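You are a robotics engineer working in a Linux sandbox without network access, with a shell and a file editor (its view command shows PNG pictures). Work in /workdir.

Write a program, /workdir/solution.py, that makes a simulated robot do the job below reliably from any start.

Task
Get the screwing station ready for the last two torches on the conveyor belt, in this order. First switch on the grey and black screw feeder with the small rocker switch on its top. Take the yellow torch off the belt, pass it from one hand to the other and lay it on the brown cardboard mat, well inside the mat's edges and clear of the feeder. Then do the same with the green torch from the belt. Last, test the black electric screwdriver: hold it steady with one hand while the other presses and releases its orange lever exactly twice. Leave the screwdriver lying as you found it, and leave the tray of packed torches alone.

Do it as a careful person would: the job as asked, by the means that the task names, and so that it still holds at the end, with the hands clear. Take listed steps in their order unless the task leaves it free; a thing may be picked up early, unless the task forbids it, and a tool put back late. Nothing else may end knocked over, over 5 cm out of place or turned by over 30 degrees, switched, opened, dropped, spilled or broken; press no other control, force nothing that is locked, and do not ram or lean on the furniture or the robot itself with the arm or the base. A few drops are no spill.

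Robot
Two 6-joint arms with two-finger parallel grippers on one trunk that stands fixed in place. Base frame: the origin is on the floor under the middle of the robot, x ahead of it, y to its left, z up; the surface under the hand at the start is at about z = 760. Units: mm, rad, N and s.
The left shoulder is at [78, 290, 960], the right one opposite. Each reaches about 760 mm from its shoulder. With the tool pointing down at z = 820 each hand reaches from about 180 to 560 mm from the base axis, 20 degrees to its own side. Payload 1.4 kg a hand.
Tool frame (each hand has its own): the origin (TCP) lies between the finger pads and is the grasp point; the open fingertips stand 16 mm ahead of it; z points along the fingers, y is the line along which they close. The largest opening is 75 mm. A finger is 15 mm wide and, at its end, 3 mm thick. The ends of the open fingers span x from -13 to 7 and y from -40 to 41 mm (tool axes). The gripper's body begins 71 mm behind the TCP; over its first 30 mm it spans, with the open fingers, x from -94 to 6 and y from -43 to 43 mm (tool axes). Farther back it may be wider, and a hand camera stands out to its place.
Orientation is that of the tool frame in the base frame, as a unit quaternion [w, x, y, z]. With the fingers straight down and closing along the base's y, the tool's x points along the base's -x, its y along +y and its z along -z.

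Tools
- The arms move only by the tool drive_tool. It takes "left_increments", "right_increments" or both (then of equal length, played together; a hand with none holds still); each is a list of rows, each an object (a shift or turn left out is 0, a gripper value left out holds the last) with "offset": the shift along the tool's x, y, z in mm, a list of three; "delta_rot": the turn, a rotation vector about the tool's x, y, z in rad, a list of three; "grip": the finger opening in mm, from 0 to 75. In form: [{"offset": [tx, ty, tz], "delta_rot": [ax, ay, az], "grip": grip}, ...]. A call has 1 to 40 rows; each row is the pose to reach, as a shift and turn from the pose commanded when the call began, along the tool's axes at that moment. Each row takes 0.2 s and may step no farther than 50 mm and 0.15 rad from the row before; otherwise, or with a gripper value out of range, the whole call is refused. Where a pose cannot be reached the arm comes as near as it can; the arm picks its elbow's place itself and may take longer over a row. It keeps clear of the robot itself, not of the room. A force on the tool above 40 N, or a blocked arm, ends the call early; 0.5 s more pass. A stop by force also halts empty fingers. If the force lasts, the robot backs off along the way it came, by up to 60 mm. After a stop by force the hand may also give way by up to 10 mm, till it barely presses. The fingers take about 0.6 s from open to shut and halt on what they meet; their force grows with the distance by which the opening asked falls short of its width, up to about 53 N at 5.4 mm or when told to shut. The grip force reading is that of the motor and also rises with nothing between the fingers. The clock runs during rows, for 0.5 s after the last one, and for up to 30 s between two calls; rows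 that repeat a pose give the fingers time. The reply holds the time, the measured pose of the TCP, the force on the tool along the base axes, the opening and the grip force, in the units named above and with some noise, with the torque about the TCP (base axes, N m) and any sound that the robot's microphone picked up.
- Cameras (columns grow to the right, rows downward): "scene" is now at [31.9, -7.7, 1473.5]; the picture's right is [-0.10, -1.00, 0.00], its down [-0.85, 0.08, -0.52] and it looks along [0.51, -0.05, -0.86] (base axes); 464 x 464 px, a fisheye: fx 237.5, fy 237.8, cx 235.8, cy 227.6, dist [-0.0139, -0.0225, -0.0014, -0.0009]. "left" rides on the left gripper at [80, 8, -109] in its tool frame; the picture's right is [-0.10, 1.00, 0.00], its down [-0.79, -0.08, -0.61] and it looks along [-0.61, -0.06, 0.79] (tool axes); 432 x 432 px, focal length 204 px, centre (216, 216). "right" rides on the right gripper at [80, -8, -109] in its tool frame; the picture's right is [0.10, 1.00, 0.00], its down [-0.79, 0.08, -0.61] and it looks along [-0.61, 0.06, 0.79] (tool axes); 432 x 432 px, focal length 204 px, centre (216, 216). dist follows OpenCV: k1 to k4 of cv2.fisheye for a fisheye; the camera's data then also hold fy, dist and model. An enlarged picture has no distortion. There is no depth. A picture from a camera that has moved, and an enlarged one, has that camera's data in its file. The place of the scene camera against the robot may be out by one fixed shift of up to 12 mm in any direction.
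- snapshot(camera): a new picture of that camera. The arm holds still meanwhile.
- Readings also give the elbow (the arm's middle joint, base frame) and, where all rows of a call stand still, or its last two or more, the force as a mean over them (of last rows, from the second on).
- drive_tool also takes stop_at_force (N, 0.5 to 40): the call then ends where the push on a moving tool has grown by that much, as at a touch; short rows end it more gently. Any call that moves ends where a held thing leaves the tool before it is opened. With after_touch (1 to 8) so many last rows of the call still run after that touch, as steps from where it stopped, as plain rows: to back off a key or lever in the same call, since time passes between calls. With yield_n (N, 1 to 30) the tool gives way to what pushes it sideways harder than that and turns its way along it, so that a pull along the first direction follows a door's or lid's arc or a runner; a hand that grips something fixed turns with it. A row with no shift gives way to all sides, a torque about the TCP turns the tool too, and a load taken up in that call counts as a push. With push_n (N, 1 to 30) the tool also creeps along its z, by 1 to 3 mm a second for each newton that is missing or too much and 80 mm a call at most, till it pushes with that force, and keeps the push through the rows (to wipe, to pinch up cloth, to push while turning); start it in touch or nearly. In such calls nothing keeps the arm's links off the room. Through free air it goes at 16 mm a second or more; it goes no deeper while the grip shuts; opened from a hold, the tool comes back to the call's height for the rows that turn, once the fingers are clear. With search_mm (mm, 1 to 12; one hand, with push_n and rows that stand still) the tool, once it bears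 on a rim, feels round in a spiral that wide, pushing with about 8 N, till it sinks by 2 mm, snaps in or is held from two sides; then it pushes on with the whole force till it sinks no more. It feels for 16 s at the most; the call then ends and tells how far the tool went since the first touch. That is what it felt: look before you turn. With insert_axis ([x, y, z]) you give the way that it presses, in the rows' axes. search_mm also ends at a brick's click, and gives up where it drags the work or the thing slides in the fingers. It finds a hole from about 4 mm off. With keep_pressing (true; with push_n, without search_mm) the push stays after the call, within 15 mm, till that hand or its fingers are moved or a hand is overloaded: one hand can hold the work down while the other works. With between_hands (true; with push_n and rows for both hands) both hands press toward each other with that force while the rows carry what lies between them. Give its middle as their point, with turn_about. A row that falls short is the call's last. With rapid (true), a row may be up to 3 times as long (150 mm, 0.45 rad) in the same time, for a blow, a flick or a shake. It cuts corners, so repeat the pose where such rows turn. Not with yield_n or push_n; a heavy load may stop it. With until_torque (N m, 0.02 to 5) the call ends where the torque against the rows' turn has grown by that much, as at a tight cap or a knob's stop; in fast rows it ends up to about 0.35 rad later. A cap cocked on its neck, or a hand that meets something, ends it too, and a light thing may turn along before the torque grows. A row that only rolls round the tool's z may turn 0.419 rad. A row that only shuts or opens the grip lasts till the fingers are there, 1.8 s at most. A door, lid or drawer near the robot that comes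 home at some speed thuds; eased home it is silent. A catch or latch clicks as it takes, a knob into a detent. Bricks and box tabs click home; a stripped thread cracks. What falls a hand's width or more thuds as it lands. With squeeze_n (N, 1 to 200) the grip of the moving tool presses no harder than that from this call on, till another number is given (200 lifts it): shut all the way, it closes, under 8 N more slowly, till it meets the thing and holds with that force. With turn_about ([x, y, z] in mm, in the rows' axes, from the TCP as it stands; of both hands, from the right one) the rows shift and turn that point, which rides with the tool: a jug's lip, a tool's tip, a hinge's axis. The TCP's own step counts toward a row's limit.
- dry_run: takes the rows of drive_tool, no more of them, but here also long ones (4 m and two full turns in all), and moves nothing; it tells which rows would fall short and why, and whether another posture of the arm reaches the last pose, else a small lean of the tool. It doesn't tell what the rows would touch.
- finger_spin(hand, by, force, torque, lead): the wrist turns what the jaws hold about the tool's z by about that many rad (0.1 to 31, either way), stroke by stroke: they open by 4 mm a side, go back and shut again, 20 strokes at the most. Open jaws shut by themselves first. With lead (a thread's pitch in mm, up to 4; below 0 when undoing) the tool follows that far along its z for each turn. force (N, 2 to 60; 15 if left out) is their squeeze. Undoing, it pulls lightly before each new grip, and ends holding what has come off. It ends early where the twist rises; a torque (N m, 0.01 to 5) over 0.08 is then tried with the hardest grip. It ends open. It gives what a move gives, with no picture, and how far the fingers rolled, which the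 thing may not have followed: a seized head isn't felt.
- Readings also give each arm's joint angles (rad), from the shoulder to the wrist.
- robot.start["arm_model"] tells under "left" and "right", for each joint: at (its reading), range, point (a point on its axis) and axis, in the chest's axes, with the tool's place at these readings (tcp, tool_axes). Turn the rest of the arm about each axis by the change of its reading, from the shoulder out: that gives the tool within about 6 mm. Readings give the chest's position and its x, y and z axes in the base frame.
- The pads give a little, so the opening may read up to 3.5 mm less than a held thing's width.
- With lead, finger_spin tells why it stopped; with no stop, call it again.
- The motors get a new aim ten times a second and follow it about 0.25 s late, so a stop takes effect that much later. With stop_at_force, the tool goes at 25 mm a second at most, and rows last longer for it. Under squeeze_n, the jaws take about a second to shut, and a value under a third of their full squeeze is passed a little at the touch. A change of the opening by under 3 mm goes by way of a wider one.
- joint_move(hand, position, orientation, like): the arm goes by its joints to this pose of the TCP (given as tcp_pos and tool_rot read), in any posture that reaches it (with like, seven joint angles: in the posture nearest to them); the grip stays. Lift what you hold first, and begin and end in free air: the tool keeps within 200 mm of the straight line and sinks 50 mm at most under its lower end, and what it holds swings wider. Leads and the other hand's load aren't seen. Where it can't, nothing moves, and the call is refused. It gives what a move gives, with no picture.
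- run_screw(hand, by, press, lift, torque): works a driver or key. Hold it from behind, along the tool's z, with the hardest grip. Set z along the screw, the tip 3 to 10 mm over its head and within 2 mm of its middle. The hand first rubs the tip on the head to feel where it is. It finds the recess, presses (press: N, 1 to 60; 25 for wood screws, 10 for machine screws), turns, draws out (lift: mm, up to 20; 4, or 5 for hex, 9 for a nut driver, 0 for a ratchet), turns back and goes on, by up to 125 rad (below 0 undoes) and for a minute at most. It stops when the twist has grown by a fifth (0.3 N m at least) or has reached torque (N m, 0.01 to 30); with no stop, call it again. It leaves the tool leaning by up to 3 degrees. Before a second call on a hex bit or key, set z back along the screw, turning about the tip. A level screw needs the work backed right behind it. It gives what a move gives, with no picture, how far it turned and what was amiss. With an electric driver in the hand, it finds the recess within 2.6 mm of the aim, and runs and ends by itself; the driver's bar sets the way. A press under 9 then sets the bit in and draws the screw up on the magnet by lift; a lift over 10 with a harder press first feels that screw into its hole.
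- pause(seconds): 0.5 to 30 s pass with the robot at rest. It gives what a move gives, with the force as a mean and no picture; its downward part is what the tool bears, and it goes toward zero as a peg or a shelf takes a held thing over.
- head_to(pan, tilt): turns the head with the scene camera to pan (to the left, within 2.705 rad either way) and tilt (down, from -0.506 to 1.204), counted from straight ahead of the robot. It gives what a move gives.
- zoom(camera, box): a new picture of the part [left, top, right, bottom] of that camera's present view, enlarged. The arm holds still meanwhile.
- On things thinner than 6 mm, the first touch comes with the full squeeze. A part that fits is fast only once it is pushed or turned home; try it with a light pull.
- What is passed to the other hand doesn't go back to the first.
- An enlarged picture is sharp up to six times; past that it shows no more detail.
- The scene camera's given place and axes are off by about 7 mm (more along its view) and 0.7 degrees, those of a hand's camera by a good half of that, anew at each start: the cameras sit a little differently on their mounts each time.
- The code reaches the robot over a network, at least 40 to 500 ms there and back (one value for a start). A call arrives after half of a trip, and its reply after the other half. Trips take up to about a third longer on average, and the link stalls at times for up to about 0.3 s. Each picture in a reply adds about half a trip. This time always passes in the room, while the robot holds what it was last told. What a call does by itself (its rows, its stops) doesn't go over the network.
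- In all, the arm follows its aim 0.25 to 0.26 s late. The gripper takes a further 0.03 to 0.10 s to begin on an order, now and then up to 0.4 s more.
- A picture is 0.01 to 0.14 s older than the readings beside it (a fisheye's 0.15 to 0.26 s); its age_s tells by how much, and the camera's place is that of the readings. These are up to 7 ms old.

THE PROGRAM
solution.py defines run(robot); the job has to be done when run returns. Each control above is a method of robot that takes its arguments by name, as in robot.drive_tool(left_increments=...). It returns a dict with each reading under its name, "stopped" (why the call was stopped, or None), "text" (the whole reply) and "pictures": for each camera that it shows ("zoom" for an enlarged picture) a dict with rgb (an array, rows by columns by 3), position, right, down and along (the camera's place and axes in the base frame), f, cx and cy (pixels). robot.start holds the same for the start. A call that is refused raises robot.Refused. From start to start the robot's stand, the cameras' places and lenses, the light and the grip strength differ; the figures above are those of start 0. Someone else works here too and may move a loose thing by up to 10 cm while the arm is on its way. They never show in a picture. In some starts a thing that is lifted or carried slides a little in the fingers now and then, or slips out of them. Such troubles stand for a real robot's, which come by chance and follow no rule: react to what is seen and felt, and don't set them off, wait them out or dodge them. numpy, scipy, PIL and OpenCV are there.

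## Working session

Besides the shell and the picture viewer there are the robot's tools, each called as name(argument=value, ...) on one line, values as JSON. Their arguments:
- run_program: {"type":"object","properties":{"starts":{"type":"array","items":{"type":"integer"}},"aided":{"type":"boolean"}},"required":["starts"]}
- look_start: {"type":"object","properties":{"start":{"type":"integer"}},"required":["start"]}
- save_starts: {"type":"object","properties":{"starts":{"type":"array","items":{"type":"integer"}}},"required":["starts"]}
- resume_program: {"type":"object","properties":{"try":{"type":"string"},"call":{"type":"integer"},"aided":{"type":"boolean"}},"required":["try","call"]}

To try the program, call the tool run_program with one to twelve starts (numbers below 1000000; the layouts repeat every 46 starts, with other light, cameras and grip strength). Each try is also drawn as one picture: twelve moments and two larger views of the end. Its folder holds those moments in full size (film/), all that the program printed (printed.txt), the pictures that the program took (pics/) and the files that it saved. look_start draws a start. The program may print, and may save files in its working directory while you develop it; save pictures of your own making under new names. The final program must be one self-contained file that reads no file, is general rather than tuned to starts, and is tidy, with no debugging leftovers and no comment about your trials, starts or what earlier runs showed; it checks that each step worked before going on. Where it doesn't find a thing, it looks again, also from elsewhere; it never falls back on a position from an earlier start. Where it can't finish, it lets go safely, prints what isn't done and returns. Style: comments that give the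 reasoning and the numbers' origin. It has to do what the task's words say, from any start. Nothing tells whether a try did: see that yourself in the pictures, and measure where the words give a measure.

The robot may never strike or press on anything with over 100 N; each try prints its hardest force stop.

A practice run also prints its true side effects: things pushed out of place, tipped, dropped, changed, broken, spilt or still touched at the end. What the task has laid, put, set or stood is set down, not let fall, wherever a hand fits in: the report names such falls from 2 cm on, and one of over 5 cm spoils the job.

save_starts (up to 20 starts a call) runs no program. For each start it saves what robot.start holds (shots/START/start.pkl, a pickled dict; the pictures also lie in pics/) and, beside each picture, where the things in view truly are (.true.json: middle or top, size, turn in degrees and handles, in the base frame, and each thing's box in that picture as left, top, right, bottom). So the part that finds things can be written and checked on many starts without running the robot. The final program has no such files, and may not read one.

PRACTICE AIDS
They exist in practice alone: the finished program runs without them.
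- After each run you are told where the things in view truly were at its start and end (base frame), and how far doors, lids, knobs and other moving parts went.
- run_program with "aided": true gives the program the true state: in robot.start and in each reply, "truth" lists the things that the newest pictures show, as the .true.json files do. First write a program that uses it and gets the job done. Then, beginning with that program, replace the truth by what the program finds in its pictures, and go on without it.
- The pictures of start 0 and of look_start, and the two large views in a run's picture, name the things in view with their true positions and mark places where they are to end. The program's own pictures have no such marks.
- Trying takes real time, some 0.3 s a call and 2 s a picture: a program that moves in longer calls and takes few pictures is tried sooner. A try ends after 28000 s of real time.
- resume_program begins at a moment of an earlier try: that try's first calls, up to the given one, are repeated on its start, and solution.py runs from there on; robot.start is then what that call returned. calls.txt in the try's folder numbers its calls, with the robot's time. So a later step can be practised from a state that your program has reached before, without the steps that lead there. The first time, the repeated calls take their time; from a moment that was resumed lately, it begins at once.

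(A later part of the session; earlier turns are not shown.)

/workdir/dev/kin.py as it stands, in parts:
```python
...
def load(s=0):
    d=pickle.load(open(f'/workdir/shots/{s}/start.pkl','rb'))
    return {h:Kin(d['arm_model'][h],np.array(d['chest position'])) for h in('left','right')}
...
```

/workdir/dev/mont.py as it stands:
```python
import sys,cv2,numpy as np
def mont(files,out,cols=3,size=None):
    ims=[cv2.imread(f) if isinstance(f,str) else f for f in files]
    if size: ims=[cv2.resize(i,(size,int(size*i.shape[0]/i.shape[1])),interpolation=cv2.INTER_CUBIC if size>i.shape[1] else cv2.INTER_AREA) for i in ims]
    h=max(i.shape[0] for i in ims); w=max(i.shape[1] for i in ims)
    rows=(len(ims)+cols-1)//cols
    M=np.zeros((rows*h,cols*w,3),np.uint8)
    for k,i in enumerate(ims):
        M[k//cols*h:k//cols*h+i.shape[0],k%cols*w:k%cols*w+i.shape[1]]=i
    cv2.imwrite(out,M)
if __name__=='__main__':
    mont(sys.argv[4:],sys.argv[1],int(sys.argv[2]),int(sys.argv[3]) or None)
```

run_program(starts=[0,1,2,3,4,5], aided=true)

```text
start 0: the program ran to its end; ended at 9 s after 14 calls; force stops 0; side effects: none; picture: runs/007_start0/film.png
truly, at the start (base frame, mm): feeder power switch middle [521.0, -107.0, 904.0], turned to -12.0 degrees (shut -12.0, open 12.0); unscrewed torch middle [603.0, 150.0, 782.0], turned -90.0 degrees; taped cardboard mat top [385.0, 170.0, 762.0], turned -90.0 degrees; unscrewed torch middle [604.0, 270.0, 782.0], turned -90.0 degrees; electric screwdriver middle [326.0, -143.0, 782.0], turned -165.0 degrees; screwdriver lever middle [314.0, -146.0, 799.0], turned to -0.0 degrees (shut 0.0, open 4.0); screwdriver cord middle [267.0, -501.0, 766.0]; spare bit middle [327.0, -375.0, 766.0], turned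 173.0 degrees; bit box middle [340.0, -375.0, 771.0], turned -94.0 degrees; spare bit middle [340.0, -375.0, 766.0], turned 176.0 degrees; torch plug slider middle [300.0, 353.0, 861.0], slid to 0.0 (shut 0.0, open 16.0); spare bit middle [353.0, -375.0, 766.0], turned 179.0 degrees; count slip middle [370.0, -480.0, 761.0], its own corners [[323.0, -436.0, 760.0], [313.0, -509.0, 760.0], [417.0, -524.0, 760.0], [427.0, -451.0, 760.0]], 100% lying open; torch switch middle [386.0, 354.0, 873.0], slid to -0.0 (shut 0.0, open 5.0); screwed torch middle [363.0, 358.0, 853.0], turned 92.0 degrees; screwdriver bit middle [293.0, -15.0, 781.0], turned to -0.0 degrees (shut 0.0, open 360.0)
truly, at the end (base frame, mm): feeder power switch middle [521.0, -107.0, 904.0], turned to -12.0 degrees (shut -12.0, open 12.0); unscrewed torch middle [603.0, 150.0, 782.0], turned -90.0 degrees; taped cardboard mat top [385.0, 170.0, 762.0], turned -90.0 degrees; unscrewed torch middle [604.0, 270.0, 782.0], turned -90.0 degrees; electric screwdriver middle [326.0, -143.0, 782.0], turned -165.0 degrees; screwdriver lever middle [314.0, -146.0, 799.0], turned to -0.0 degrees (shut 0.0, open 4.0); torch switch middle [386.0, 354.0, 873.0], slid to -0.0 (shut 0.0, open 5.0); feeder plug middle [509.0, -370.0, 845.0], turned -90.0 degrees; screwed torch middle [363.0, 358.0, 853.0], turned 92.0 degrees; torch plug slider middle [300.0, 353.0, 861.0], slid to 0.0 (shut 0.0, open 16.0); screwed torch middle [363.0, 454.0, 834.0], turned 86.0 degrees; screwed torch middle [329.0, 402.0, 824.0], turned -63.0 degrees; screwed torch middle [375.0, 377.0, 791.0], turned -88.0 degrees; screwdriver plug middle [509.0, -560.0, 845.0], turned -90.0 degrees; spare bit middle [353.0, -375.0, 766.0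], turned 179.0 degrees; bit box middle [340.0, -375.0, 771.0], turned -94.0 degrees
truly, parts that move: feeder power switch turns from -12 (shut) to 12 (open) degrees: -12 at the start, -12 to -12 on the way, -12 at the end; screwdriver lever turns from 0 (shut) to 4 (open) degrees: -0 at the start, -0 to -0 on the way, -0 at the end; torch plug slider slides from 0 (shut) to 16 (open) mm: 0 at the start, 0 to 0 on the way, 0 at the end; torch switch slides from 0 (shut) to 5 (open) mm: -0 at the start, -0 to -0 on the way, -0 at the end; screwdriver bit turns from 0 (shut) to 360 (open) degrees: -0 at the start, -0 to -0 on the way, -0 at the end
4.0 left at [ 442.8  329.5 1018.9] err [ 2.8 -0.5 -1.1] [-0.1  0.3  0.4] F [4.2, -1.1, 2.7] 75.0 0.1 None []
4.0 right at [ 440.3 -382.3 1019.7] err [ 0.3 -2.3 -0.3] [ 0.   0.7 -0.3] F [3.8, -2.3, 2.5] 75.0 0.1 None []
7.4 left at [ 442.3  330.4 1018.6] err [-0.5  0.9 -0.3] [-0.1 -0.1 -0.3] F [2.6, -1.0, 0.9] 0.0 39.0 None []
7.4 right at [ 439.7 -381.4 1018.6] err [-0.6  0.9 -1.1] [ 0.2 -0.  -0. ] F [2.2, -1.0, 1.7] 0.0 40.8 None []

start 1: the program ran to its end; ended at 9 s after 14 calls; force stops 0; side effects: none; picture: runs/007_start1/film.png
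truly, at the start (base frame, mm): feeder power switch middle [471.0, -157.0, 904.0], turned to -12.0 degrees (shut -12.0, open 12.0); unscrewed torch middle [553.0, 100.0, 782.0], turned -90.0 degrees; taped cardboard mat top [335.0, 120.0, 762.0], turned -90.0 degrees; unscrewed torch middle [554.0, 220.0, 782.0], turned -90.0 degrees; electric screwdriver middle [276.0, -193.0, 782.0], turned -165.0 degrees; screwdriver lever middle [264.0, -196.0, 799.0], turned to -0.0 degrees (shut 0.0, open 4.0); torch switch middle [343.0, 307.0, 872.0], slid to -0.0 (shut 0.0, open 5.0); direction switch middle [285.0, -263.0, 795.0], slid to 0.0 (shut 0.0, open 6.0); torch plug slider middle [258.0, 307.0, 860.0], slid to 0.0 (shut 0.0, open 16.0); screwed torch middle [321.0, 311.0, 853.0], turned 92.0 degrees; screw box middle [369.0, -293.0, 790.0], turned -88.0 degrees; feeder plug middle [459.0, -420.0, 845.0], turned -90.0 degrees; bit box middle [290.0, -425.0, 771.0], turned -94.0 degrees; spare bit middle [304.0, -425.0, 766.0], turned 179.0 degrees; spare bit middle [290.0, -425.0, 766.0], turned 176.0 degrees; spare bit middle [277.0, -425.0, 766.0], turned 173.0 degrees
truly, at the end (base frame, mm): feeder power switch middle [471.0, -157.0, 904.0], turned to -12.0 degrees (shut -12.0, open 12.0); unscrewed torch middle [553.0, 100.0, 782.0], turned -90.0 degrees; taped cardboard mat top [335.0, 120.0, 762.0], turned -90.0 degrees; unscrewed torch middle [554.0, 220.0, 782.0], turned -90.0 degrees; electric screwdriver middle [276.0, -193.0, 782.0], turned -165.0 degrees; screwdriver lever middle [264.0, -196.0, 799.0], turned to -0.0 degrees (shut 0.0, open 4.0); feeder plug middle [459.0, -420.0, 845.0], turned -90.0 degrees; torch switch middle [343.0, 307.0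, 872.0], slid to -0.0 (shut 0.0, open 5.0); screwed torch middle [321.0, 311.0, 853.0], turned 92.0 degrees; torch switch middle [332.0, 426.0, 845.0], slid to -0.0 (shut 0.0, open 5.0); feeder cord middle [445.0, -321.0, 771.0]; torch plug slider middle [258.0, 307.0, 860.0], slid to 0.0 (shut 0.0, open 16.0); screw box middle [369.0, -293.0, 790.0], turned -88.0 degrees; screwed torch middle [312.0, 406.0, 834.0], turned 83.0 degrees; screwed torch middle [280.0, 353.0, 824.0], turned -62.0 degrees; screwed torch middle [325.0, 327.0, 791.0], turned -88.0 degrees
truly, parts that move: feeder power switch turns from -12 (shut) to 12 (open) degrees: -12 at the start, -12 to -12 on the way, -12 at the end; screwdriver lever turns from 0 (shut) to 4 (open) degrees: -0 at the start, -0 to -0 on the way, -0 at the end; torch switch slides from 0 (shut) to 5 (open) mm: -0 at the start, -0 to -0 on the way, -0 at the end; direction switch slides from 0 (shut) to 6 (open) mm: 0 at the start, 0 to 0 on the way, 0 at the end; torch plug slider slides from 0 (shut) to 16 (open) mm: 0 at the start, 0 to 0 on the way, 0 at the end
4.0 left at [ 440.9  330.8 1021. ] err [0.9 0.8 1. ] [0.1 0.3 0.3] F [2.6, -0.1, 1.5] 75.0 0.0 None []
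4.0 right at [ 440.6 -380.5 1017.7] err [ 0.6 -0.5 -2.3] [0.  0.7 0. ] F [5.2, -0.7, 2.5] 75.0 0.1 None []
7.2 left at [ 441.6  330.6 1021.8] err [ 0.7 -0.2  0.8] [-0.1 -0.4 -0.1] F [0.1, -1.0, 1.9] 0.0 38.8 None []
7.2 right at [ 440.5 -380.2 1016.9] err [-0.1  0.3 -0.8] [-0.1 -0.3 -0.1] F [1.1, 0.8, 0.2] 0.0 35.8 None []

start 2: the program ran to its end; ended at 8 s after 14 calls; force stops 0; side effects: none; picture: runs/007_start2/film.png
truly, at the start (base frame, mm): feeder power switch middle [521.0, -207.0, 904.0], turned to -12.0 degrees (shut -12.0, open 12.0); unscrewed torch middle [603.0, 50.0, 782.0], turned -90.0 degrees; taped cardboard mat top [385.0, 70.0, 762.0], turned -90.0 degrees; unscrewed torch middle [604.0, 170.0, 782.0], turned -90.0 degrees; electric screwdriver middle [326.0, -243.0, 782.0], turned -165.0 degrees; screwdriver lever middle [314.0, -246.0, 799.0], turned to -0.0 degrees (shut 0.0, open 4.0); torch plug slider middle [300.0, 253.0, 861.0], slid to 0.0 (shut 0.0, open 16.0); torch switch middle [386.0, 254.0, 873.0], slid to -0.0 (shut 0.0, open 5.0); screwed torch middle [363.0, 258.0, 853.0], turned 92.0 degrees; spare bit middle [327.0, -475.0, 766.0], turned 173.0 degrees; bit box middle [340.0, -475.0, 771.0], turned -94.0 degrees; spare bit middle [340.0, -475.0, 766.0], turned 176.0 degrees; spare bit middle [353.0, -475.0, 766.0], turned 179.0 degrees; screwdriver cord middle [267.0, -601.0, 766.0]; screwed torch middle [329.0, 302.0, 824.0], turned -63.0 degrees; count slip middle [370.0, -580.0, 761.0], its own corners [[323.0, -536.0, 760.0], [313.0, -609.0, 760.0], [417.0, -624.0, 760.0], [427.0, -551.0, 760.0]], 100% lying open
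truly, at the end (base frame, mm): feeder power switch middle [521.0, -207.0, 904.0], turned to -12.0 degrees (shut -12.0, open 12.0); unscrewed torch middle [603.0, 50.0, 782.0], turned -90.0 degrees; taped cardboard mat top [385.0, 70.0, 762.0], turned -90.0 degrees; unscrewed torch middle [604.0, 170.0, 782.0], turned -90.0 degrees; electric screwdriver middle [326.0, -243.0, 782.0], turned -165.0 degrees; screwdriver lever middle [314.0, -246.0, 799.0], turned to -0.0 degrees (shut 0.0, open 4.0); torch switch middle [386.0, 254.0, 873.0], slid to -0.0 (shut 0.0, open 5.0); torch switch middle [382.0, 373.0, 846.0], slid to -0.0 (shut 0.0, open 5.0); feeder plug middle [509.0, -470.0, 845.0], turned -90.0 degrees; screwed torch middle [363.0, 258.0, 853.0], turned 92.0 degrees; screwed torch middle [363.0, 354.0, 834.0], turned 86.0 degrees; torch plug slider middle [300.0, 253.0, 861.0], slid to 0.0 (shut 0.0, open 16.0); screwed torch middle [329.0, 302.0, 824.0], turned -63.0 degrees; screw box middle [419.0, -343.0, 790.0], turned -88.0 degrees; torch switch middle [335.0, 452.0, 851.0], slid to 0.0 (shut 0.0, open 5.0); screwed torch middle [326.0, 394.0, 826.0], turned -61.0 degrees
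truly, parts that move: feeder power switch turns from -12 (shut) to 12 (open) degrees: -12 at the start, -12 to -12 on the way, -12 at the end; screwdriver lever turns from 0 (shut) to 4 (open) degrees: -0 at the start, -0 to -0 on the way, -0 at the end; torch plug slider slides from 0 (shut) to 16 (open) mm: 0 at the start, 0 to 0 on the way, 0 at the end; torch switch slides from 0 (shut) to 5 (open) mm: -0 at the start, -0 to -0 on the way, 0 at the end
4.3 left at [ 441.8  330.  1020.8] err [1.8 0.  0.8] [-0.  -0.3  0.3] F [3.6, -0.8, 2.6] 74.9 0.1 None []
4.3 right at [ 439.6 -380.6 1019.3] err [-0.4 -0.6 -0.7] [-0.1  0.6  0.1] F [1.8, -2.1, 1.9] 74.9 0.1 None []
7.2 left at [ 441.2  329.5 1019.2] err [-0.6 -0.5 -1.6] [ 0.   0.3 -0.3] F [0.1, -0.5, 1.8] 0.0 38.5 None []
7.2 right at [ 439.9 -380.5 1019.5] err [0.3 0.1 0.2] [ 0.  -0.2  0. ] F [2.3, -2.6, 2.0] 0.0 35.6 None []

start 3: the program ran to its end; ended at 8 s after 14 calls; force stops 0; side effects: none; picture: runs/007_start3/film.png
truly, at the start (base frame, mm): feeder power switch middle [571.0, -157.0, 904.0], turned to -12.0 degrees (shut -12.0, open 12.0); unscrewed torch middle [653.0, 100.0, 782.0], turned -90.0 degrees; taped cardboard mat top [435.0, 120.0, 762.0], turned -90.0 degrees; unscrewed torch middle [654.0, 220.0, 782.0], turned -90.0 degrees; electric screwdriver middle [376.0, -193.0, 782.0], turned -165.0 degrees; screwdriver lever middle [364.0, -196.0, 799.0], turned to -0.0 degrees (shut 0.0, open 4.0); screwdriver bit middle [343.0, -65.0, 781.0], turned to -0.0 degrees (shut 0.0, open 360.0); torch plug slider middle [350.0, 303.0, 861.0], slid to 0.0 (shut 0.0, open 16.0); screw feeder middle [508.0, -108.0, 832.0], turned -94.0 degrees; screwed torch middle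 [413.0, 308.0, 853.0], turned 92.0 degrees; torch switch middle [436.0, 304.0, 873.0], slid to -0.0 (shut 0.0, open 5.0); screw box middle [469.0, -293.0, 790.0], turned -88.0 degrees; screwed torch middle [379.0, 352.0, 824.0], turned -63.0 degrees; screwed torch middle [425.0, 327.0, 791.0], turned -88.0 degrees; screwed torch middle [377.0, 381.0, 788.0], turned -88.0 degrees; screwed torch middle [413.0, 404.0, 834.0], turned 86.0 degrees
truly, at the end (base frame, mm): feeder power switch middle [571.0, -157.0, 904.0], turned to -12.0 degrees (shut -12.0, open 12.0); unscrewed torch middle [653.0, 100.0, 782.0], turned -90.0 degrees; taped cardboard mat top [435.0, 120.0, 762.0], turned -90.0 degrees; unscrewed torch middle [654.0, 220.0, 782.0], turned -90.0 degrees; electric screwdriver middle [376.0, -193.0, 782.0], turned -165.0 degrees; screwdriver lever middle [364.0, -196.0, 799.0], turned to -0.0 degrees (shut 0.0, open 4.0); torch switch middle [436.0, 304.0, 873.0], slid to -0.0 (shut 0.0, open 5.0); screwed torch middle [413.0, 308.0, 853.0], turned 92.0 degrees; torch plug slider middle [350.0, 303.0, 861.0], slid to 0.0 (shut 0.0, open 16.0); torch switch middle [432.0, 423.0, 846.0], slid to -0.0 (shut 0.0, open 5.0); screwed torch middle [413.0, 404.0, 834.0], turned 86.0 degrees; screwed torch middle [379.0, 352.0, 824.0], turned -63.0 degrees; feeder plug middle [559.0, -420.0, 845.0], turned -90.0 degrees; screwed torch middle [425.0, 327.0, 791.0], turned -88.0 degrees; screwed torch middle [376.0, 444.0, 826.0], turned -61.0 degrees; screwed torch middle [377.0, 381.0, 788.0], turned -88.0 degrees
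truly, parts that move: feeder power switch turns from -12 (shut) to 12 (open) degrees: -12 at the start, -12 to -12 on the way, -12 at the end; screwdriver lever turns from 0 (shut) to 4 (open) degrees: -0 at the start, -0 to -0 on the way, -0 at the end; screwdriver bit turns from 0 (shut) to 360 (open) degrees: -0 at the start, -0 to -0 on the way, -0 at the end; torch plug slider slides from 0 (shut) to 16 (open) mm: 0 at the start, 0 to 0 on the way, 0 at the end; torch switch slides from 0 (shut) to 5 (open) mm: -0 at the start, -0 to -0 on the way, -0 at the end; direction switch slides from 0 (shut) to 6 (open) mm: 0 at the start, 0 to 0 on the way, 0 at the end
4.3 left at [ 440.6  329.4 1024.5] err [ 0.6 -0.6  4.5] [ 0.1 -0.4  0.3] F [0.7, -1.2, 1.9] 75.0 0.0 None []
4.3 right at [ 438.9 -380.  1023. ] err [-1.1  0.   3. ] [-0.2 -0.  -0.1] F [1.9, -1.9, 2.0] 75.0 0.1 None []
6.8 left at [ 440.3  329.1 1024. ] err [-0.3 -0.3 -0.5] [ 0.1  0.2 -0.2] F [0.8, -0.5, 1.7] 0.0 39.1 None []
6.8 right at [ 438.6 -380.2 1022.2] err [-0.3 -0.2 -0.8] [0. 0. 0.] F [0.3, -0.2, 1.6] 0.0 41.2 None []

start 4: the program ran to its end; ended at 7 s after 14 calls; force stops 0; side effects: none; picture: runs/007_start4/film.png
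truly, at the start (base frame, mm): unscrewed torch middle [603.0, 100.0, 782.0], turned -90.0 degrees; taped cardboard mat top [385.0, 120.0, 762.0], turned -90.0 degrees; unscrewed torch middle [604.0, 220.0, 782.0], turned -90.0 degrees; electric screwdriver middle [326.0, -193.0, 782.0], turned -165.0 degrees; screwdriver lever middle [314.0, -196.0, 799.0], turned to -0.0 degrees (shut 0.0, open 4.0); spare bit middle [327.0, -425.0, 766.0], turned 173.0 degrees; bit box middle [340.0, -425.0, 771.0], turned -94.0 degrees; spare bit middle [340.0, -425.0, 766.0], turned 176.0 degrees; spare bit middle [353.0, -425.0, 766.0], turned 179.0 degrees; screwdriver cord middle [267.0, -551.0, 766.0]; torch plug slider middle [300.0, 303.0, 861.0], slid to 0.0 (shut 0.0, open 16.0); screwdriver bit middle [293.0, -65.0, 781.0], turned to -0.0 degrees (shut 0.0, open 360.0); count slip middle [370.0, -530.0, 761.0], its own corners [[323.0, -486.0, 760.0], [313.0, -559.0, 760.0], [417.0, -574.0, 760.0], [427.0, -501.0, 760.0]], 100% lying open; feeder plug middle [509.0, -420.0, 845.0], turned -90.0 degrees; torch switch middle [386.0, 304.0, 873.0], slid to -0.0 (shut 0.0, open 5.0); screwed torch middle [363.0, 308.0, 853.0], turned 92.0 degrees
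truly, at the end (base frame, mm): feeder power switch middle [521.0, -157.0, 904.0], turned to -12.0 degrees (shut -12.0, open 12.0); unscrewed torch middle [603.0, 100.0, 782.0], turned -90.0 degrees; taped cardboard mat top [385.0, 120.0, 762.0], turned -90.0 degrees; unscrewed torch middle [604.0, 220.0, 782.0], turned -90.0 degrees; electric screwdriver middle [326.0, -193.0, 782.0], turned -165.0 degrees; screwdriver lever middle [314.0, -196.0, 799.0], turned to -0.0 degrees (shut 0.0, open 4.0); torch switch middle [386.0, 304.0, 873.0], slid to -0.0 (shut 0.0, open 5.0); feeder plug middle [509.0, -420.0, 845.0], turned -90.0 degrees; screwed torch middle [363.0, 308.0, 853.0], turned 92.0 degrees; torch switch middle [382.0, 423.0, 846.0], slid to -0.0 (shut 0.0, open 5.0); torch plug slider middle [300.0, 303.0, 861.0], slid to 0.0 (shut 0.0, open 16.0); screwed torch middle [363.0, 404.0, 834.0], turned 86.0 degrees; screwed torch middle [329.0, 352.0, 824.0], turned -63.0 degrees; screw box middle [419.0, -293.0, 790.0], turned -88.0 degrees; screwed torch middle [375.0, 327.0, 791.0], turned -88.0 degrees; feeder cord middle [495.0, -321.0, 771.0]
truly, parts that move: screwdriver lever turns from 0 (shut) to 4 (open) degrees: -0 at the start, -0 to -0 on the way, -0 at the end; torch plug slider slides from 0 (shut) to 16 (open) mm: 0 at the start, 0 to 0 on the way, 0 at the end; screwdriver bit turns from 0 (shut) to 360 (open) degrees: -0 at the start, -0 to -0 on the way, -0 at the end; torch switch slides from 0 (shut) to 5 (open) mm: -0 at the start, -0 to -0 on the way, -0 at the end; feeder power switch turns from -12 (shut) to 12 (open) degrees: -12 at the start, -12 to -12 on the way, -12 at the end
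4.2 left at [ 439.9  328.7 1023.3] err [-0.1 -1.3  3.3] [-0.3 -0.   0.3] F [0.2, -1.0, 1.5] 75.0 0.1 None []
4.2 right at [ 440.1 -380.1 1019.9] err [ 0.1 -0.1 -0.1] [-0.3  0.4 -0. ] F [2.2, -1.4, 1.9] 75.0 0.0 None []
6.5 left at [ 440.4  329.1 1022.1] err [ 0.5  0.4 -1.2] [ 0.2  0.  -0.2] F [1.7, -1.1, 1.4] 0.0 40.6 None []
6.5 right at [ 440.2 -380.1 1018.9] err [ 0.1  0.  -1. ] [-0.  -0.2  0. ] F [1.6, 0.0, 0.9] 0.0 39.1 None []

start 5: the program ran to its end; ended at 9 s after 14 calls; force stops 0; side effects: none; picture: runs/007_start5/film.png
truly, at the start (base frame, mm): feeder power switch middle [521.0, -107.0, 904.0], turned to -12.0 degrees (shut -12.0, open 12.0); unscrewed torch middle [603.0, 150.0, 782.0], turned -90.0 degrees; taped cardboard mat top [385.0, 170.0, 762.0], turned -90.0 degrees; unscrewed torch middle [604.0, 270.0, 782.0], turned -90.0 degrees; electric screwdriver middle [326.0, -143.0, 782.0], turned -165.0 degrees; screwdriver lever middle [314.0, -146.0, 799.0], turned to -0.0 degrees (shut 0.0, open 4.0); torch plug slider middle [300.0, 353.0, 861.0], slid to 0.0 (shut 0.0, open 16.0); torch switch middle [385.0, 354.0, 873.0], slid to -0.0 (shut 0.0, open 5.0); screwed torch middle [363.0, 358.0, 853.0], turned 92.0 degrees; screwdriver cord middle [268.0, -501.0, 766.0]; spare bit middle [327.0, -375.0, 766.0], turned 173.0 degrees; bit box middle [340.0, -375.0, 771.0], turned -94.0 degrees; spare bit middle [340.0, -375.0, 766.0], turned 176.0 degrees; spare bit middle [354.0, -375.0, 766.0], turned 179.0 degrees; count slip middle [370.0, -480.0, 761.0], its own corners [[323.0, -436.0, 760.0], [313.0, -509.0, 760.0], [417.0, -524.0, 760.0], [427.0, -451.0, 760.0]], 100% lying open; feeder plug middle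 [509.0, -370.0, 845.0], turned -90.0 degrees
truly, at the end (base frame, mm): feeder power switch middle [521.0, -107.0, 904.0], turned to -12.0 degrees (shut -12.0, open 12.0); unscrewed torch middle [603.0, 150.0, 782.0], turned -90.0 degrees; taped cardboard mat top [385.0, 170.0, 762.0], turned -90.0 degrees; unscrewed torch middle [604.0, 270.0, 782.0], turned -90.0 degrees; electric screwdriver middle [326.0, -143.0, 782.0], turned -165.0 degrees; screwdriver lever middle [314.0, -146.0, 799.0], turned to -0.0 degrees (shut 0.0, open 4.0); torch switch middle [385.0, 354.0, 873.0], slid to -0.0 (shut 0.0, open 5.0); screwed torch middle [363.0, 358.0, 853.0], turned 92.0 degrees; feeder plug middle [509.0, -370.0, 845.0], turned -90.0 degrees; torch plug slider middle [300.0, 353.0, 861.0], slid to 0.0 (shut 0.0, open 16.0); screwed torch middle [329.0, 402.0, 824.0], turned -63.0 degrees; screwed torch middle [363.0, 454.0, 834.0], turned 86.0 degrees; screwed torch middle [375.0, 377.0, 791.0], turned -88.0 degrees; screwdriver plug middle [509.0, -560.0, 845.0], turned -90.0 degrees; spare bit middle [354.0, -375.0, 766.0], turned 179.0 degrees; bit box middle [340.0, -375.0, 771.0], turned -94.0 degrees
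truly, parts that move: feeder power switch turns from -12 (shut) to 12 (open) degrees: -12 at the start, -12 to -12 on the way, -12 at the end; screwdriver lever turns from 0 (shut) to 4 (open) degrees: -0 at the start, -0 to -0 on the way, -0 at the end; torch plug slider slides from 0 (shut) to 16 (open) mm: 0 at the start, 0 to 0 on the way, 0 at the end; torch switch slides from 0 (shut) to 5 (open) mm: -0 at the start, -0 to -0 on the way, -0 at the end
4.0 left at [ 440.2  329.7 1023.3] err [ 0.2 -0.3  3.3] [0.3 0.1 0. ] F [0.7, -1.8, 2.5] 75.0 0.0 None []
4.0 right at [ 440.2 -382.3 1018.2] err [ 0.2 -2.3 -1.8] [-0.4  0.4  0. ] F [4.0, -2.3, 2.4] 75.0 0.0 None []
7.2 left at [ 439.9  329.8 1021.7] err [-0.3  0.1 -1.6] [-0.   0.2  0. ] F [0.8, -1.0, 1.5] 0.0 40.5 None []
7.2 right at [ 440.2 -381.8 1017.8] err [ 0.   0.5 -0.4] [0.3 0.  0. ] F [2.0, -1.6, 0.7] 0.0 40.3 None []
```

```bash
cd /workdir; ls runs/007_start0/pics | grep png | tr '\n' ' '; python3 dev/mont.py pics/m1.png 6 310 runs/007_start?/pics/005_zoom.png runs/007_start?/pics/007_zoom.png runs/007_start?/pics/011_zoom.png runs/007_start?/pics/012_zoom.png runs/007_start?/pics/014_zoom.png
```

```text
000_left.png 000_right.png 000_scene.png 002_scene.png 004_left.png 005_zoom.png 006_right.png 007_zoom.png 010_zoom.png 011_zoom.png 012_zoom.png 013_zoom.png 014_zoom.png 015_zoom.png 
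```

View /workdir/pics/m1.png

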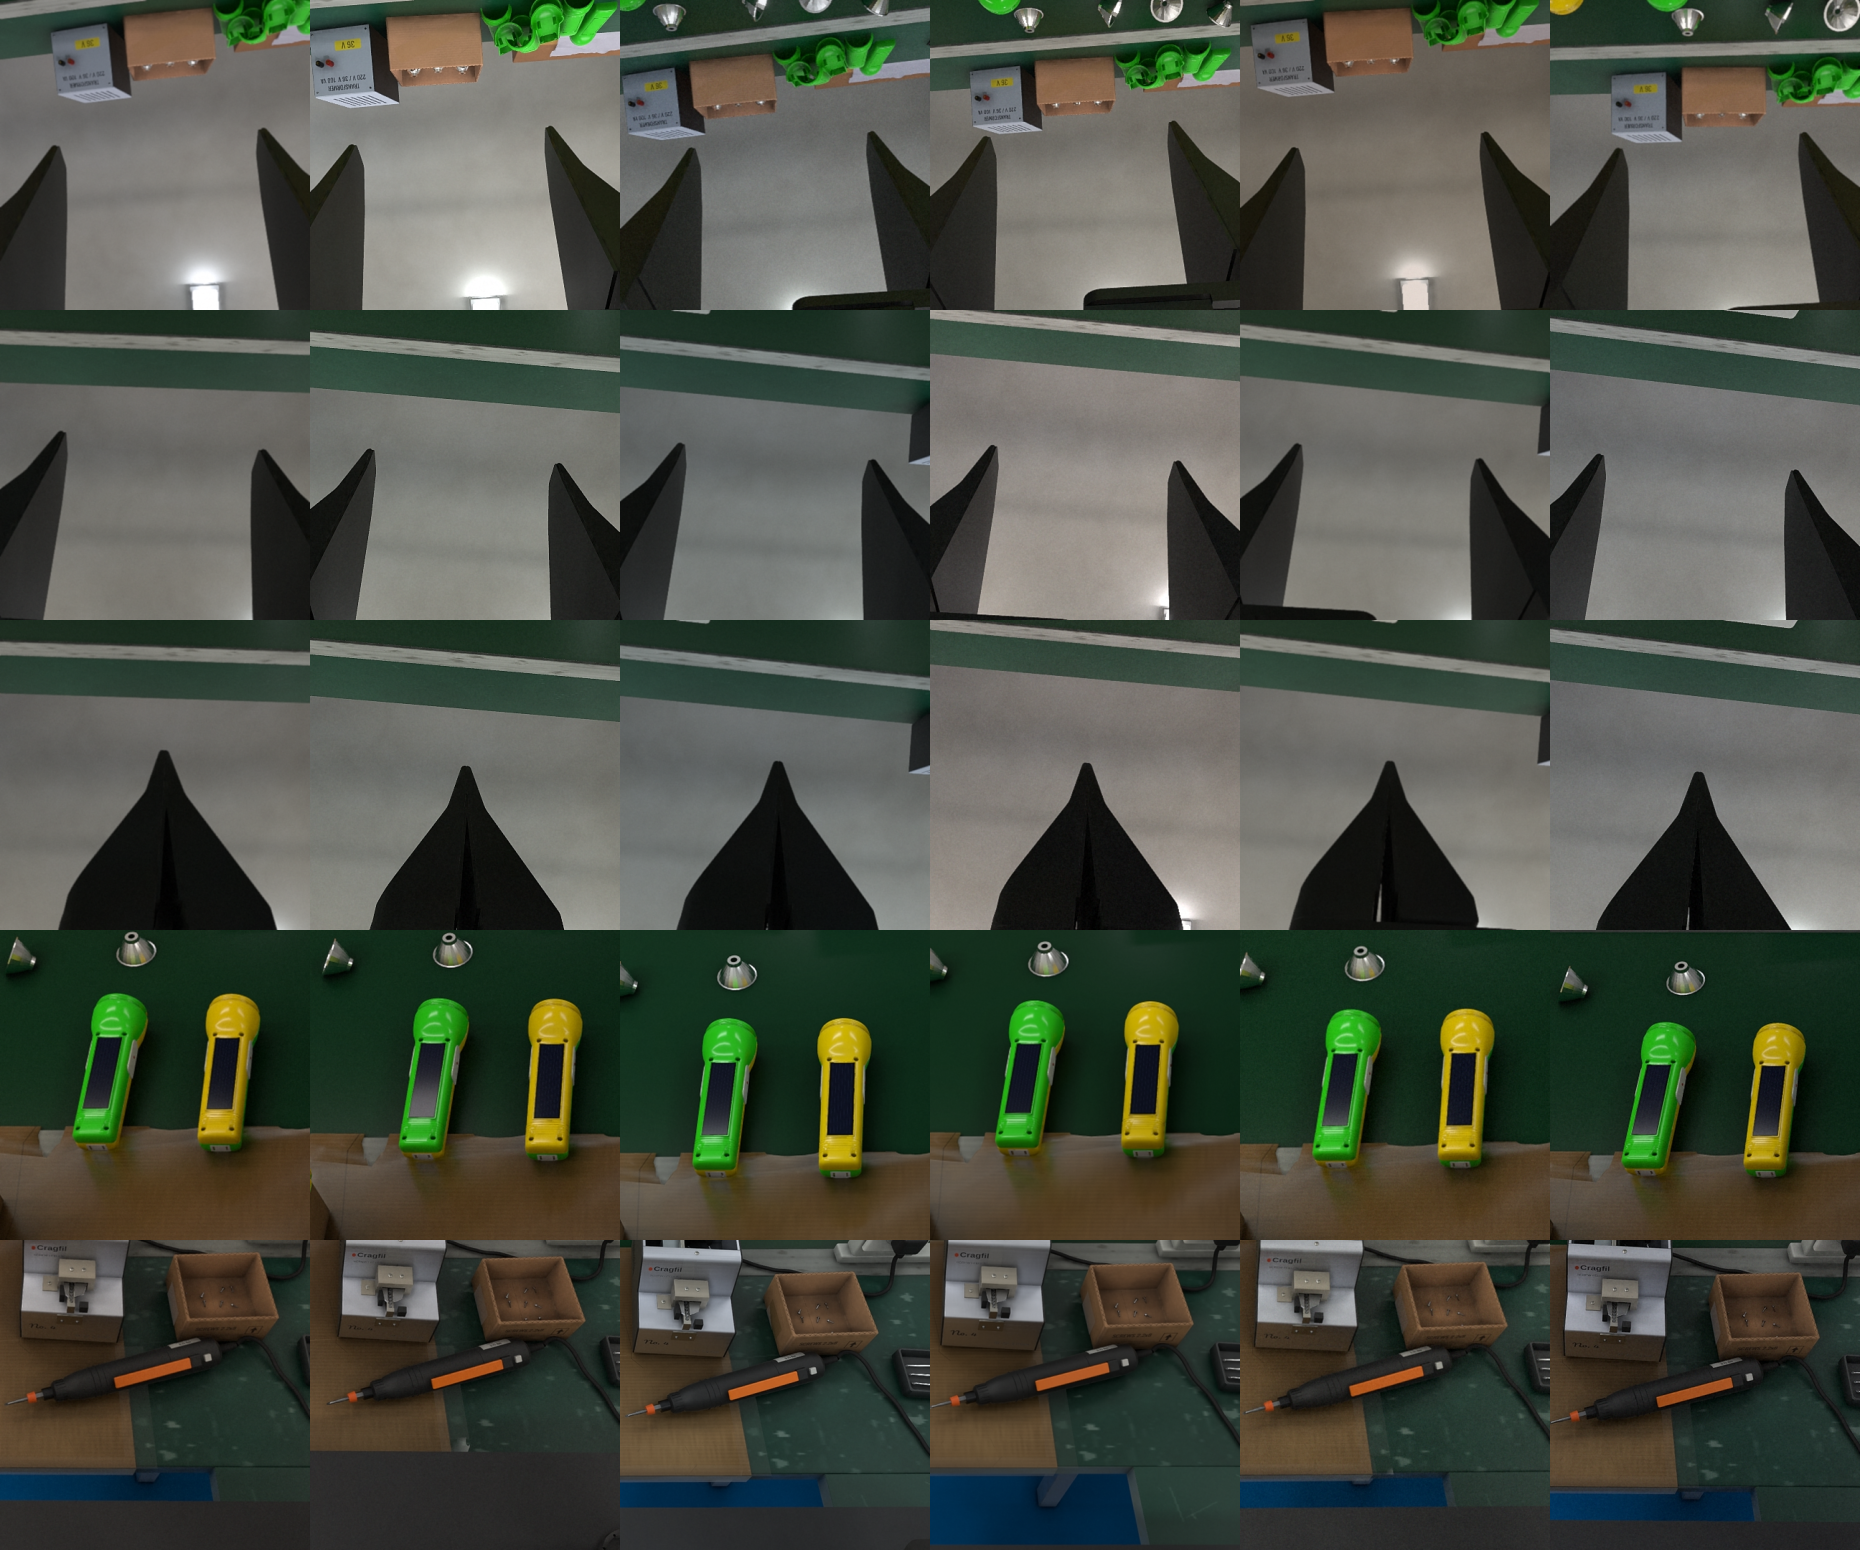

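```bash
cd /workdir; cat > dev/tips.py <<'E'
import sys,glob; sys.path.insert(0,'dev')
from lib0 import *
np.set_printoptions(precision=2)
def pose(r,h):
    q=r[h+'_tool_rot']; return np.array(r[h+'_tcp_pos']),Rot.from_quat([*q[1:],q[0]]).as_matrix()
for d in sorted(glob.glob('runs/007_*')):
    L=pickle.load(open(d+'/log.pkl','rb'))
    for e in L:
        if 'zoom open' in e['tag']:
            h=e['tag'].split()[0]; c=e['pic']; p,R=pose(e['r'],h)
            C=R.T@np.array([c['right'],c['down'],c['along']]).T; o=R.T@(c['position']-p)
            g=cv2.GaussianBlur(c['rgb'].astype(np.float32).mean(2),(0,0),1)
            wall=np.median(g[200:260,180:260]); 
            m=(g<0.6*wall).astype(np.uint8)
            n,lab=cv2.connectedComponents(m)
            out=[]
            for seed in((340,20),(340,411)):
                v,u=np.nonzero(lab==lab[seed])
                r=np.c_[(u+.5-c['cx'])/c['f'],(v+.5-c['cy'])/c['f'],np.ones(len(u))]@C.T
                P=o+r*((16-o[2])/r[:,2:])
                top=P[:,0].max(); k=P[:,0]>top-1.5
                out.append([top,P[k,1].mean(),np.ptp(P[k,1])])
            out=np.array(out)
            print(d[-6:],h,c['f'],c['cx'],o,out.ravel(),'mid',out[:,:2].mean(0),'sep',round(out[1,1]-out[0,1],2),'roll',round(np.degrees((out[1,0]-out[0,0])/78),2))
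E
python3 dev/tips.py; python3 - <<'E'
import cv2,numpy as np
a=cv2.imread('/workdir/runs/006_start0/pics/029_zoom.png')[130:300,90:330]
a=cv2.resize((255*(a/255.)**0.5).astype(np.uint8),None,fx=4,fy=4,interpolation=cv2.INTER_CUBIC)
cv2.imwrite('/workdir/pics/m1.png',a)
E
```

```text
start0 left 489.7 216.0 [  79.54    7.75 -109.28] [  6.42 -41.76   3.78   6.15  44.16   3.46] mid [6.29 1.2 ] sep 85.93 roll -0.2
start0 right 489.7 216.0 [  81.     -6.81 -109.47] [ 11.23 -37.46   3.45  10.7   45.07   4.05] mid [10.96  3.81] sep 82.53 roll -0.38
start1 left 489.7 216.0 [  79.59    7.83 -109.14] [  7.29 -46.23   3.98   8.15  35.49   3.18] mid [ 7.72 -5.37] sep 81.72 roll 0.64
start1 right 489.7 216.0 [  81.12   -7.6  -109.8 ] [  2.86 -39.3    3.26   3.84  40.39   3.76] mid [3.35 0.54] sep 79.69 roll 0.72
start2 left 489.7 216.0 [  80.5     8.41 -109.15] [  6.61 -34.16   3.46   7.2   40.48   3.21] mid [6.9  3.16] sep 74.64 roll 0.43
start2 right 489.7 216.0 [  80.47   -8.46 -109.17] [  5.48 -39.88   3.21   5.4   40.35   3.81] mid [5.44 0.24] sep 80.23 roll -0.06
start3 left 489.7 216.0 [  79.53    7.23 -109.95] [ 10.24 -40.92   3.94  10.11  35.66   3.42] mid [10.17 -2.63] sep 76.58 roll -0.09
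start3 right 489.7 216.0 [  81.13   -7.34 -108.96] [  5.08 -37.81   3.22   5.14  39.46   3.71] mid [5.11 0.83] sep 77.26 roll 0.05
start4 left 489.7 216.0 [  80.26    8.11 -109.91] [  6.04 -41.98   3.72   5.82  37.95   3.21] mid [ 5.93 -2.01] sep 79.92 roll -0.16
start4 right 489.7 216.0 [  80.1    -8.   -108.57] [  5.22 -40.18   3.21   5.27  35.27   3.77] mid [ 5.25 -2.46] sep 75.45 roll 0.04
start5 left 489.7 216.0 [  81.04    7.89 -108.91] [  6.65 -35.79   3.68   6.8   41.1    3.19] mid [6.72 2.65] sep 76.89 roll 0.11
start5 right 489.7 216.0 [  80.62   -7.77 -109.44] [  0.13 -44.06   3.58   0.37  39.48   3.58] mid [ 0.25 -2.29] sep 83.54 roll 0.18
```

View /workdir/pics/m1.png

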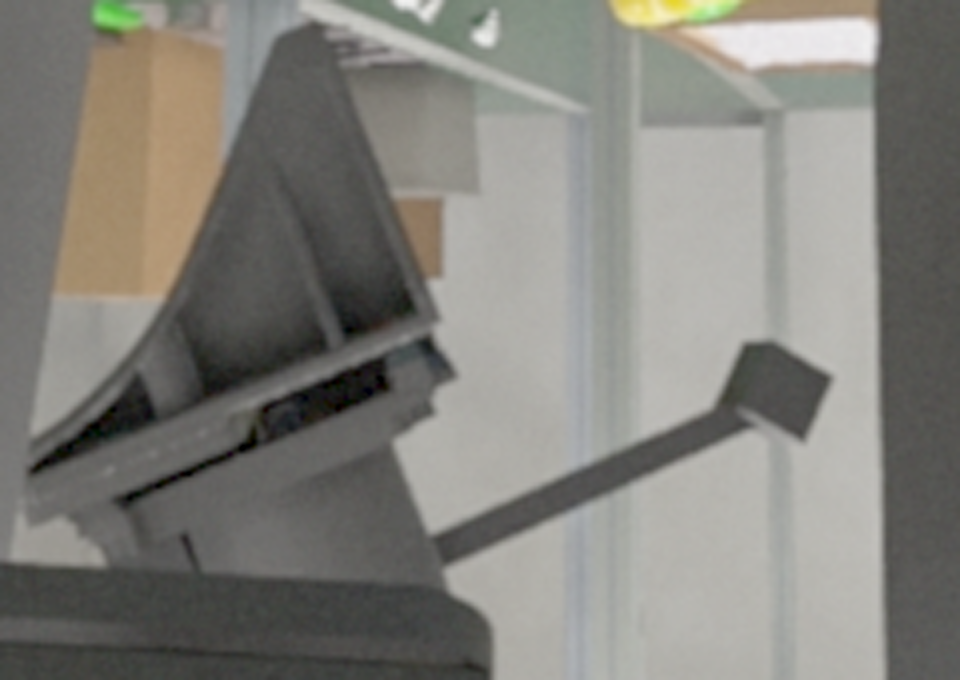

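```bash
cd /workdir; cat > dev/tips2.py <<'E'
import sys,glob; sys.path.insert(0,'dev')
from lib0 import *
from mont import mont
np.set_printoptions(precision=2)
ims=[];X={'left':[],'right':[]}
for d in sorted(glob.glob('runs/007_*')):
    L=pickle.load(open(d+'/log.pkl','rb'))
    for e in L:
        if e['tag'] in('left open','right open'):
            h=e['tag'].split()[0]; c=e['pic']
            g=cv2.resize(c['rgb'].astype(np.float32).mean(2),None,fx=4,fy=4,interpolation=cv2.INTER_CUBIC)
            wall=np.median(g[900:1100,760:960]); 
            m=(g<0.6*wall).astype(np.uint8); m[:640]=0
            n,lab,st,_=cv2.connectedComponentsWithStats(m)
            v,u=np.nonzero((lab==lab[1000,560])|(lab==lab[1000,1200])); u=u/4;v=v/4
            a=u<216
            P=[(u[a][v[a].argmin()],v[a].min()),(u[~a][v[~a].argmin()],v[~a].min()),(u.min(),v[u.argmin()]),(u.max(),v[u.argmax()])]
            P=np.array(P); s1=np.linalg.norm(P[0]-P[1]); s2=np.linalg.norm(P[2]-P[3])
            print(d[-6:],h,P.ravel(),round(s1,1),round(s2,1)); X[h].append((s1,s2))
            ims.append(c['rgb'][...,::-1])
for h in X:
    x=np.log(X[h]); p=np.polyfit(x[:,0],x[:,1],1); print(h,p,100*(x[:,1]-np.polyval(p,x[:,0])))
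mont(ims[:4],'pics/m1.png',4)
E
python3 dev/tips2.py
```

```text
start0 left [157.   194.5  278.25 184.5   48.5  309.25 415.25 314.75] 121.7 366.8
start0 right [160.5  180.5  278.   191.     0.   364.5  383.25 298.  ] 118.0 389.0
start1 left [150.   193.75 265.   183.    44.25 299.5  379.5  300.  ] 115.5 335.3
start1 right [159.5  190.5  270.25 198.75  53.   303.25 361.75 299.25] 111.1 308.8
start2 left [166.25 195.75 271.75 186.    87.75 286.75 371.5  284.5 ] 105.9 283.8
start2 right [160.   187.25 272.5  196.75   0.   376.   366.5  298.75] 112.9 374.6
start3 left [157.25 189.   267.   180.    68.   281.75 369.   281.25] 110.1 301.0
start3 right [161.75 188.25 269.5  197.5   58.25 296.5  356.75 293.5 ] 108.1 298.5
start4 left [156.5  195.5  268.   186.5   62.5  296.   375.75 298.5 ] 111.9 313.3
start4 right [158.5  187.5  264.5  196.25  56.25 292.   346.5  288.75] 106.4 290.3
start5 left [165.   196.   273.   186.75  81.5  291.5  377.5  292.25] 108.4 296.0
start5 right [153.75 193.5  268.   202.75   0.   355.   363.5  313.  ] 114.6 365.9
left [ 1.89 -3.17] [-0.15  0.68  0.34 -1.07 -0.05  0.24]
right [ 3.16 -9.07] [-2.23 -6.27  7.85 -1.27  1.19  0.73]
```

```bash
cd /workdir; cat > dev/col.py <<'E'
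import sys,glob; sys.path.insert(0,'dev')
from lib0 import *
from mont import mont
fs=['runs/006_start0/pics/011_left.png','runs/006_start0/pics/028_right.png','runs/007_start2/pics/012_zoom.png','runs/007_start4/pics/015_zoom.png']
ims=[]
for f in fs:
    a=cv2.imread(f); x=cv2.GaussianBlur(a.astype(np.float32),(0,0),0.8); b,g,r=x[...,0],x[...,1],x[...,2]
    s=np.clip((g-b)/(g+10),0,1)
    d=np.clip((g-b)/200,0,1)
    m=((s>0.55)&(g-b>55)&(r<1.45*g))
    o=a.copy(); o[m]=(255,0,255)
    ims+=[a,cv2.applyColorMap((s*255).astype(np.uint8),cv2.COLORMAP_TURBO),cv2.applyColorMap((d*255).astype(np.uint8),cv2.COLORMAP_TURBO),o]
mont(ims,'pics/m1.png',4,400)
E
python3 dev/col.py
```

```text
(no output)
```

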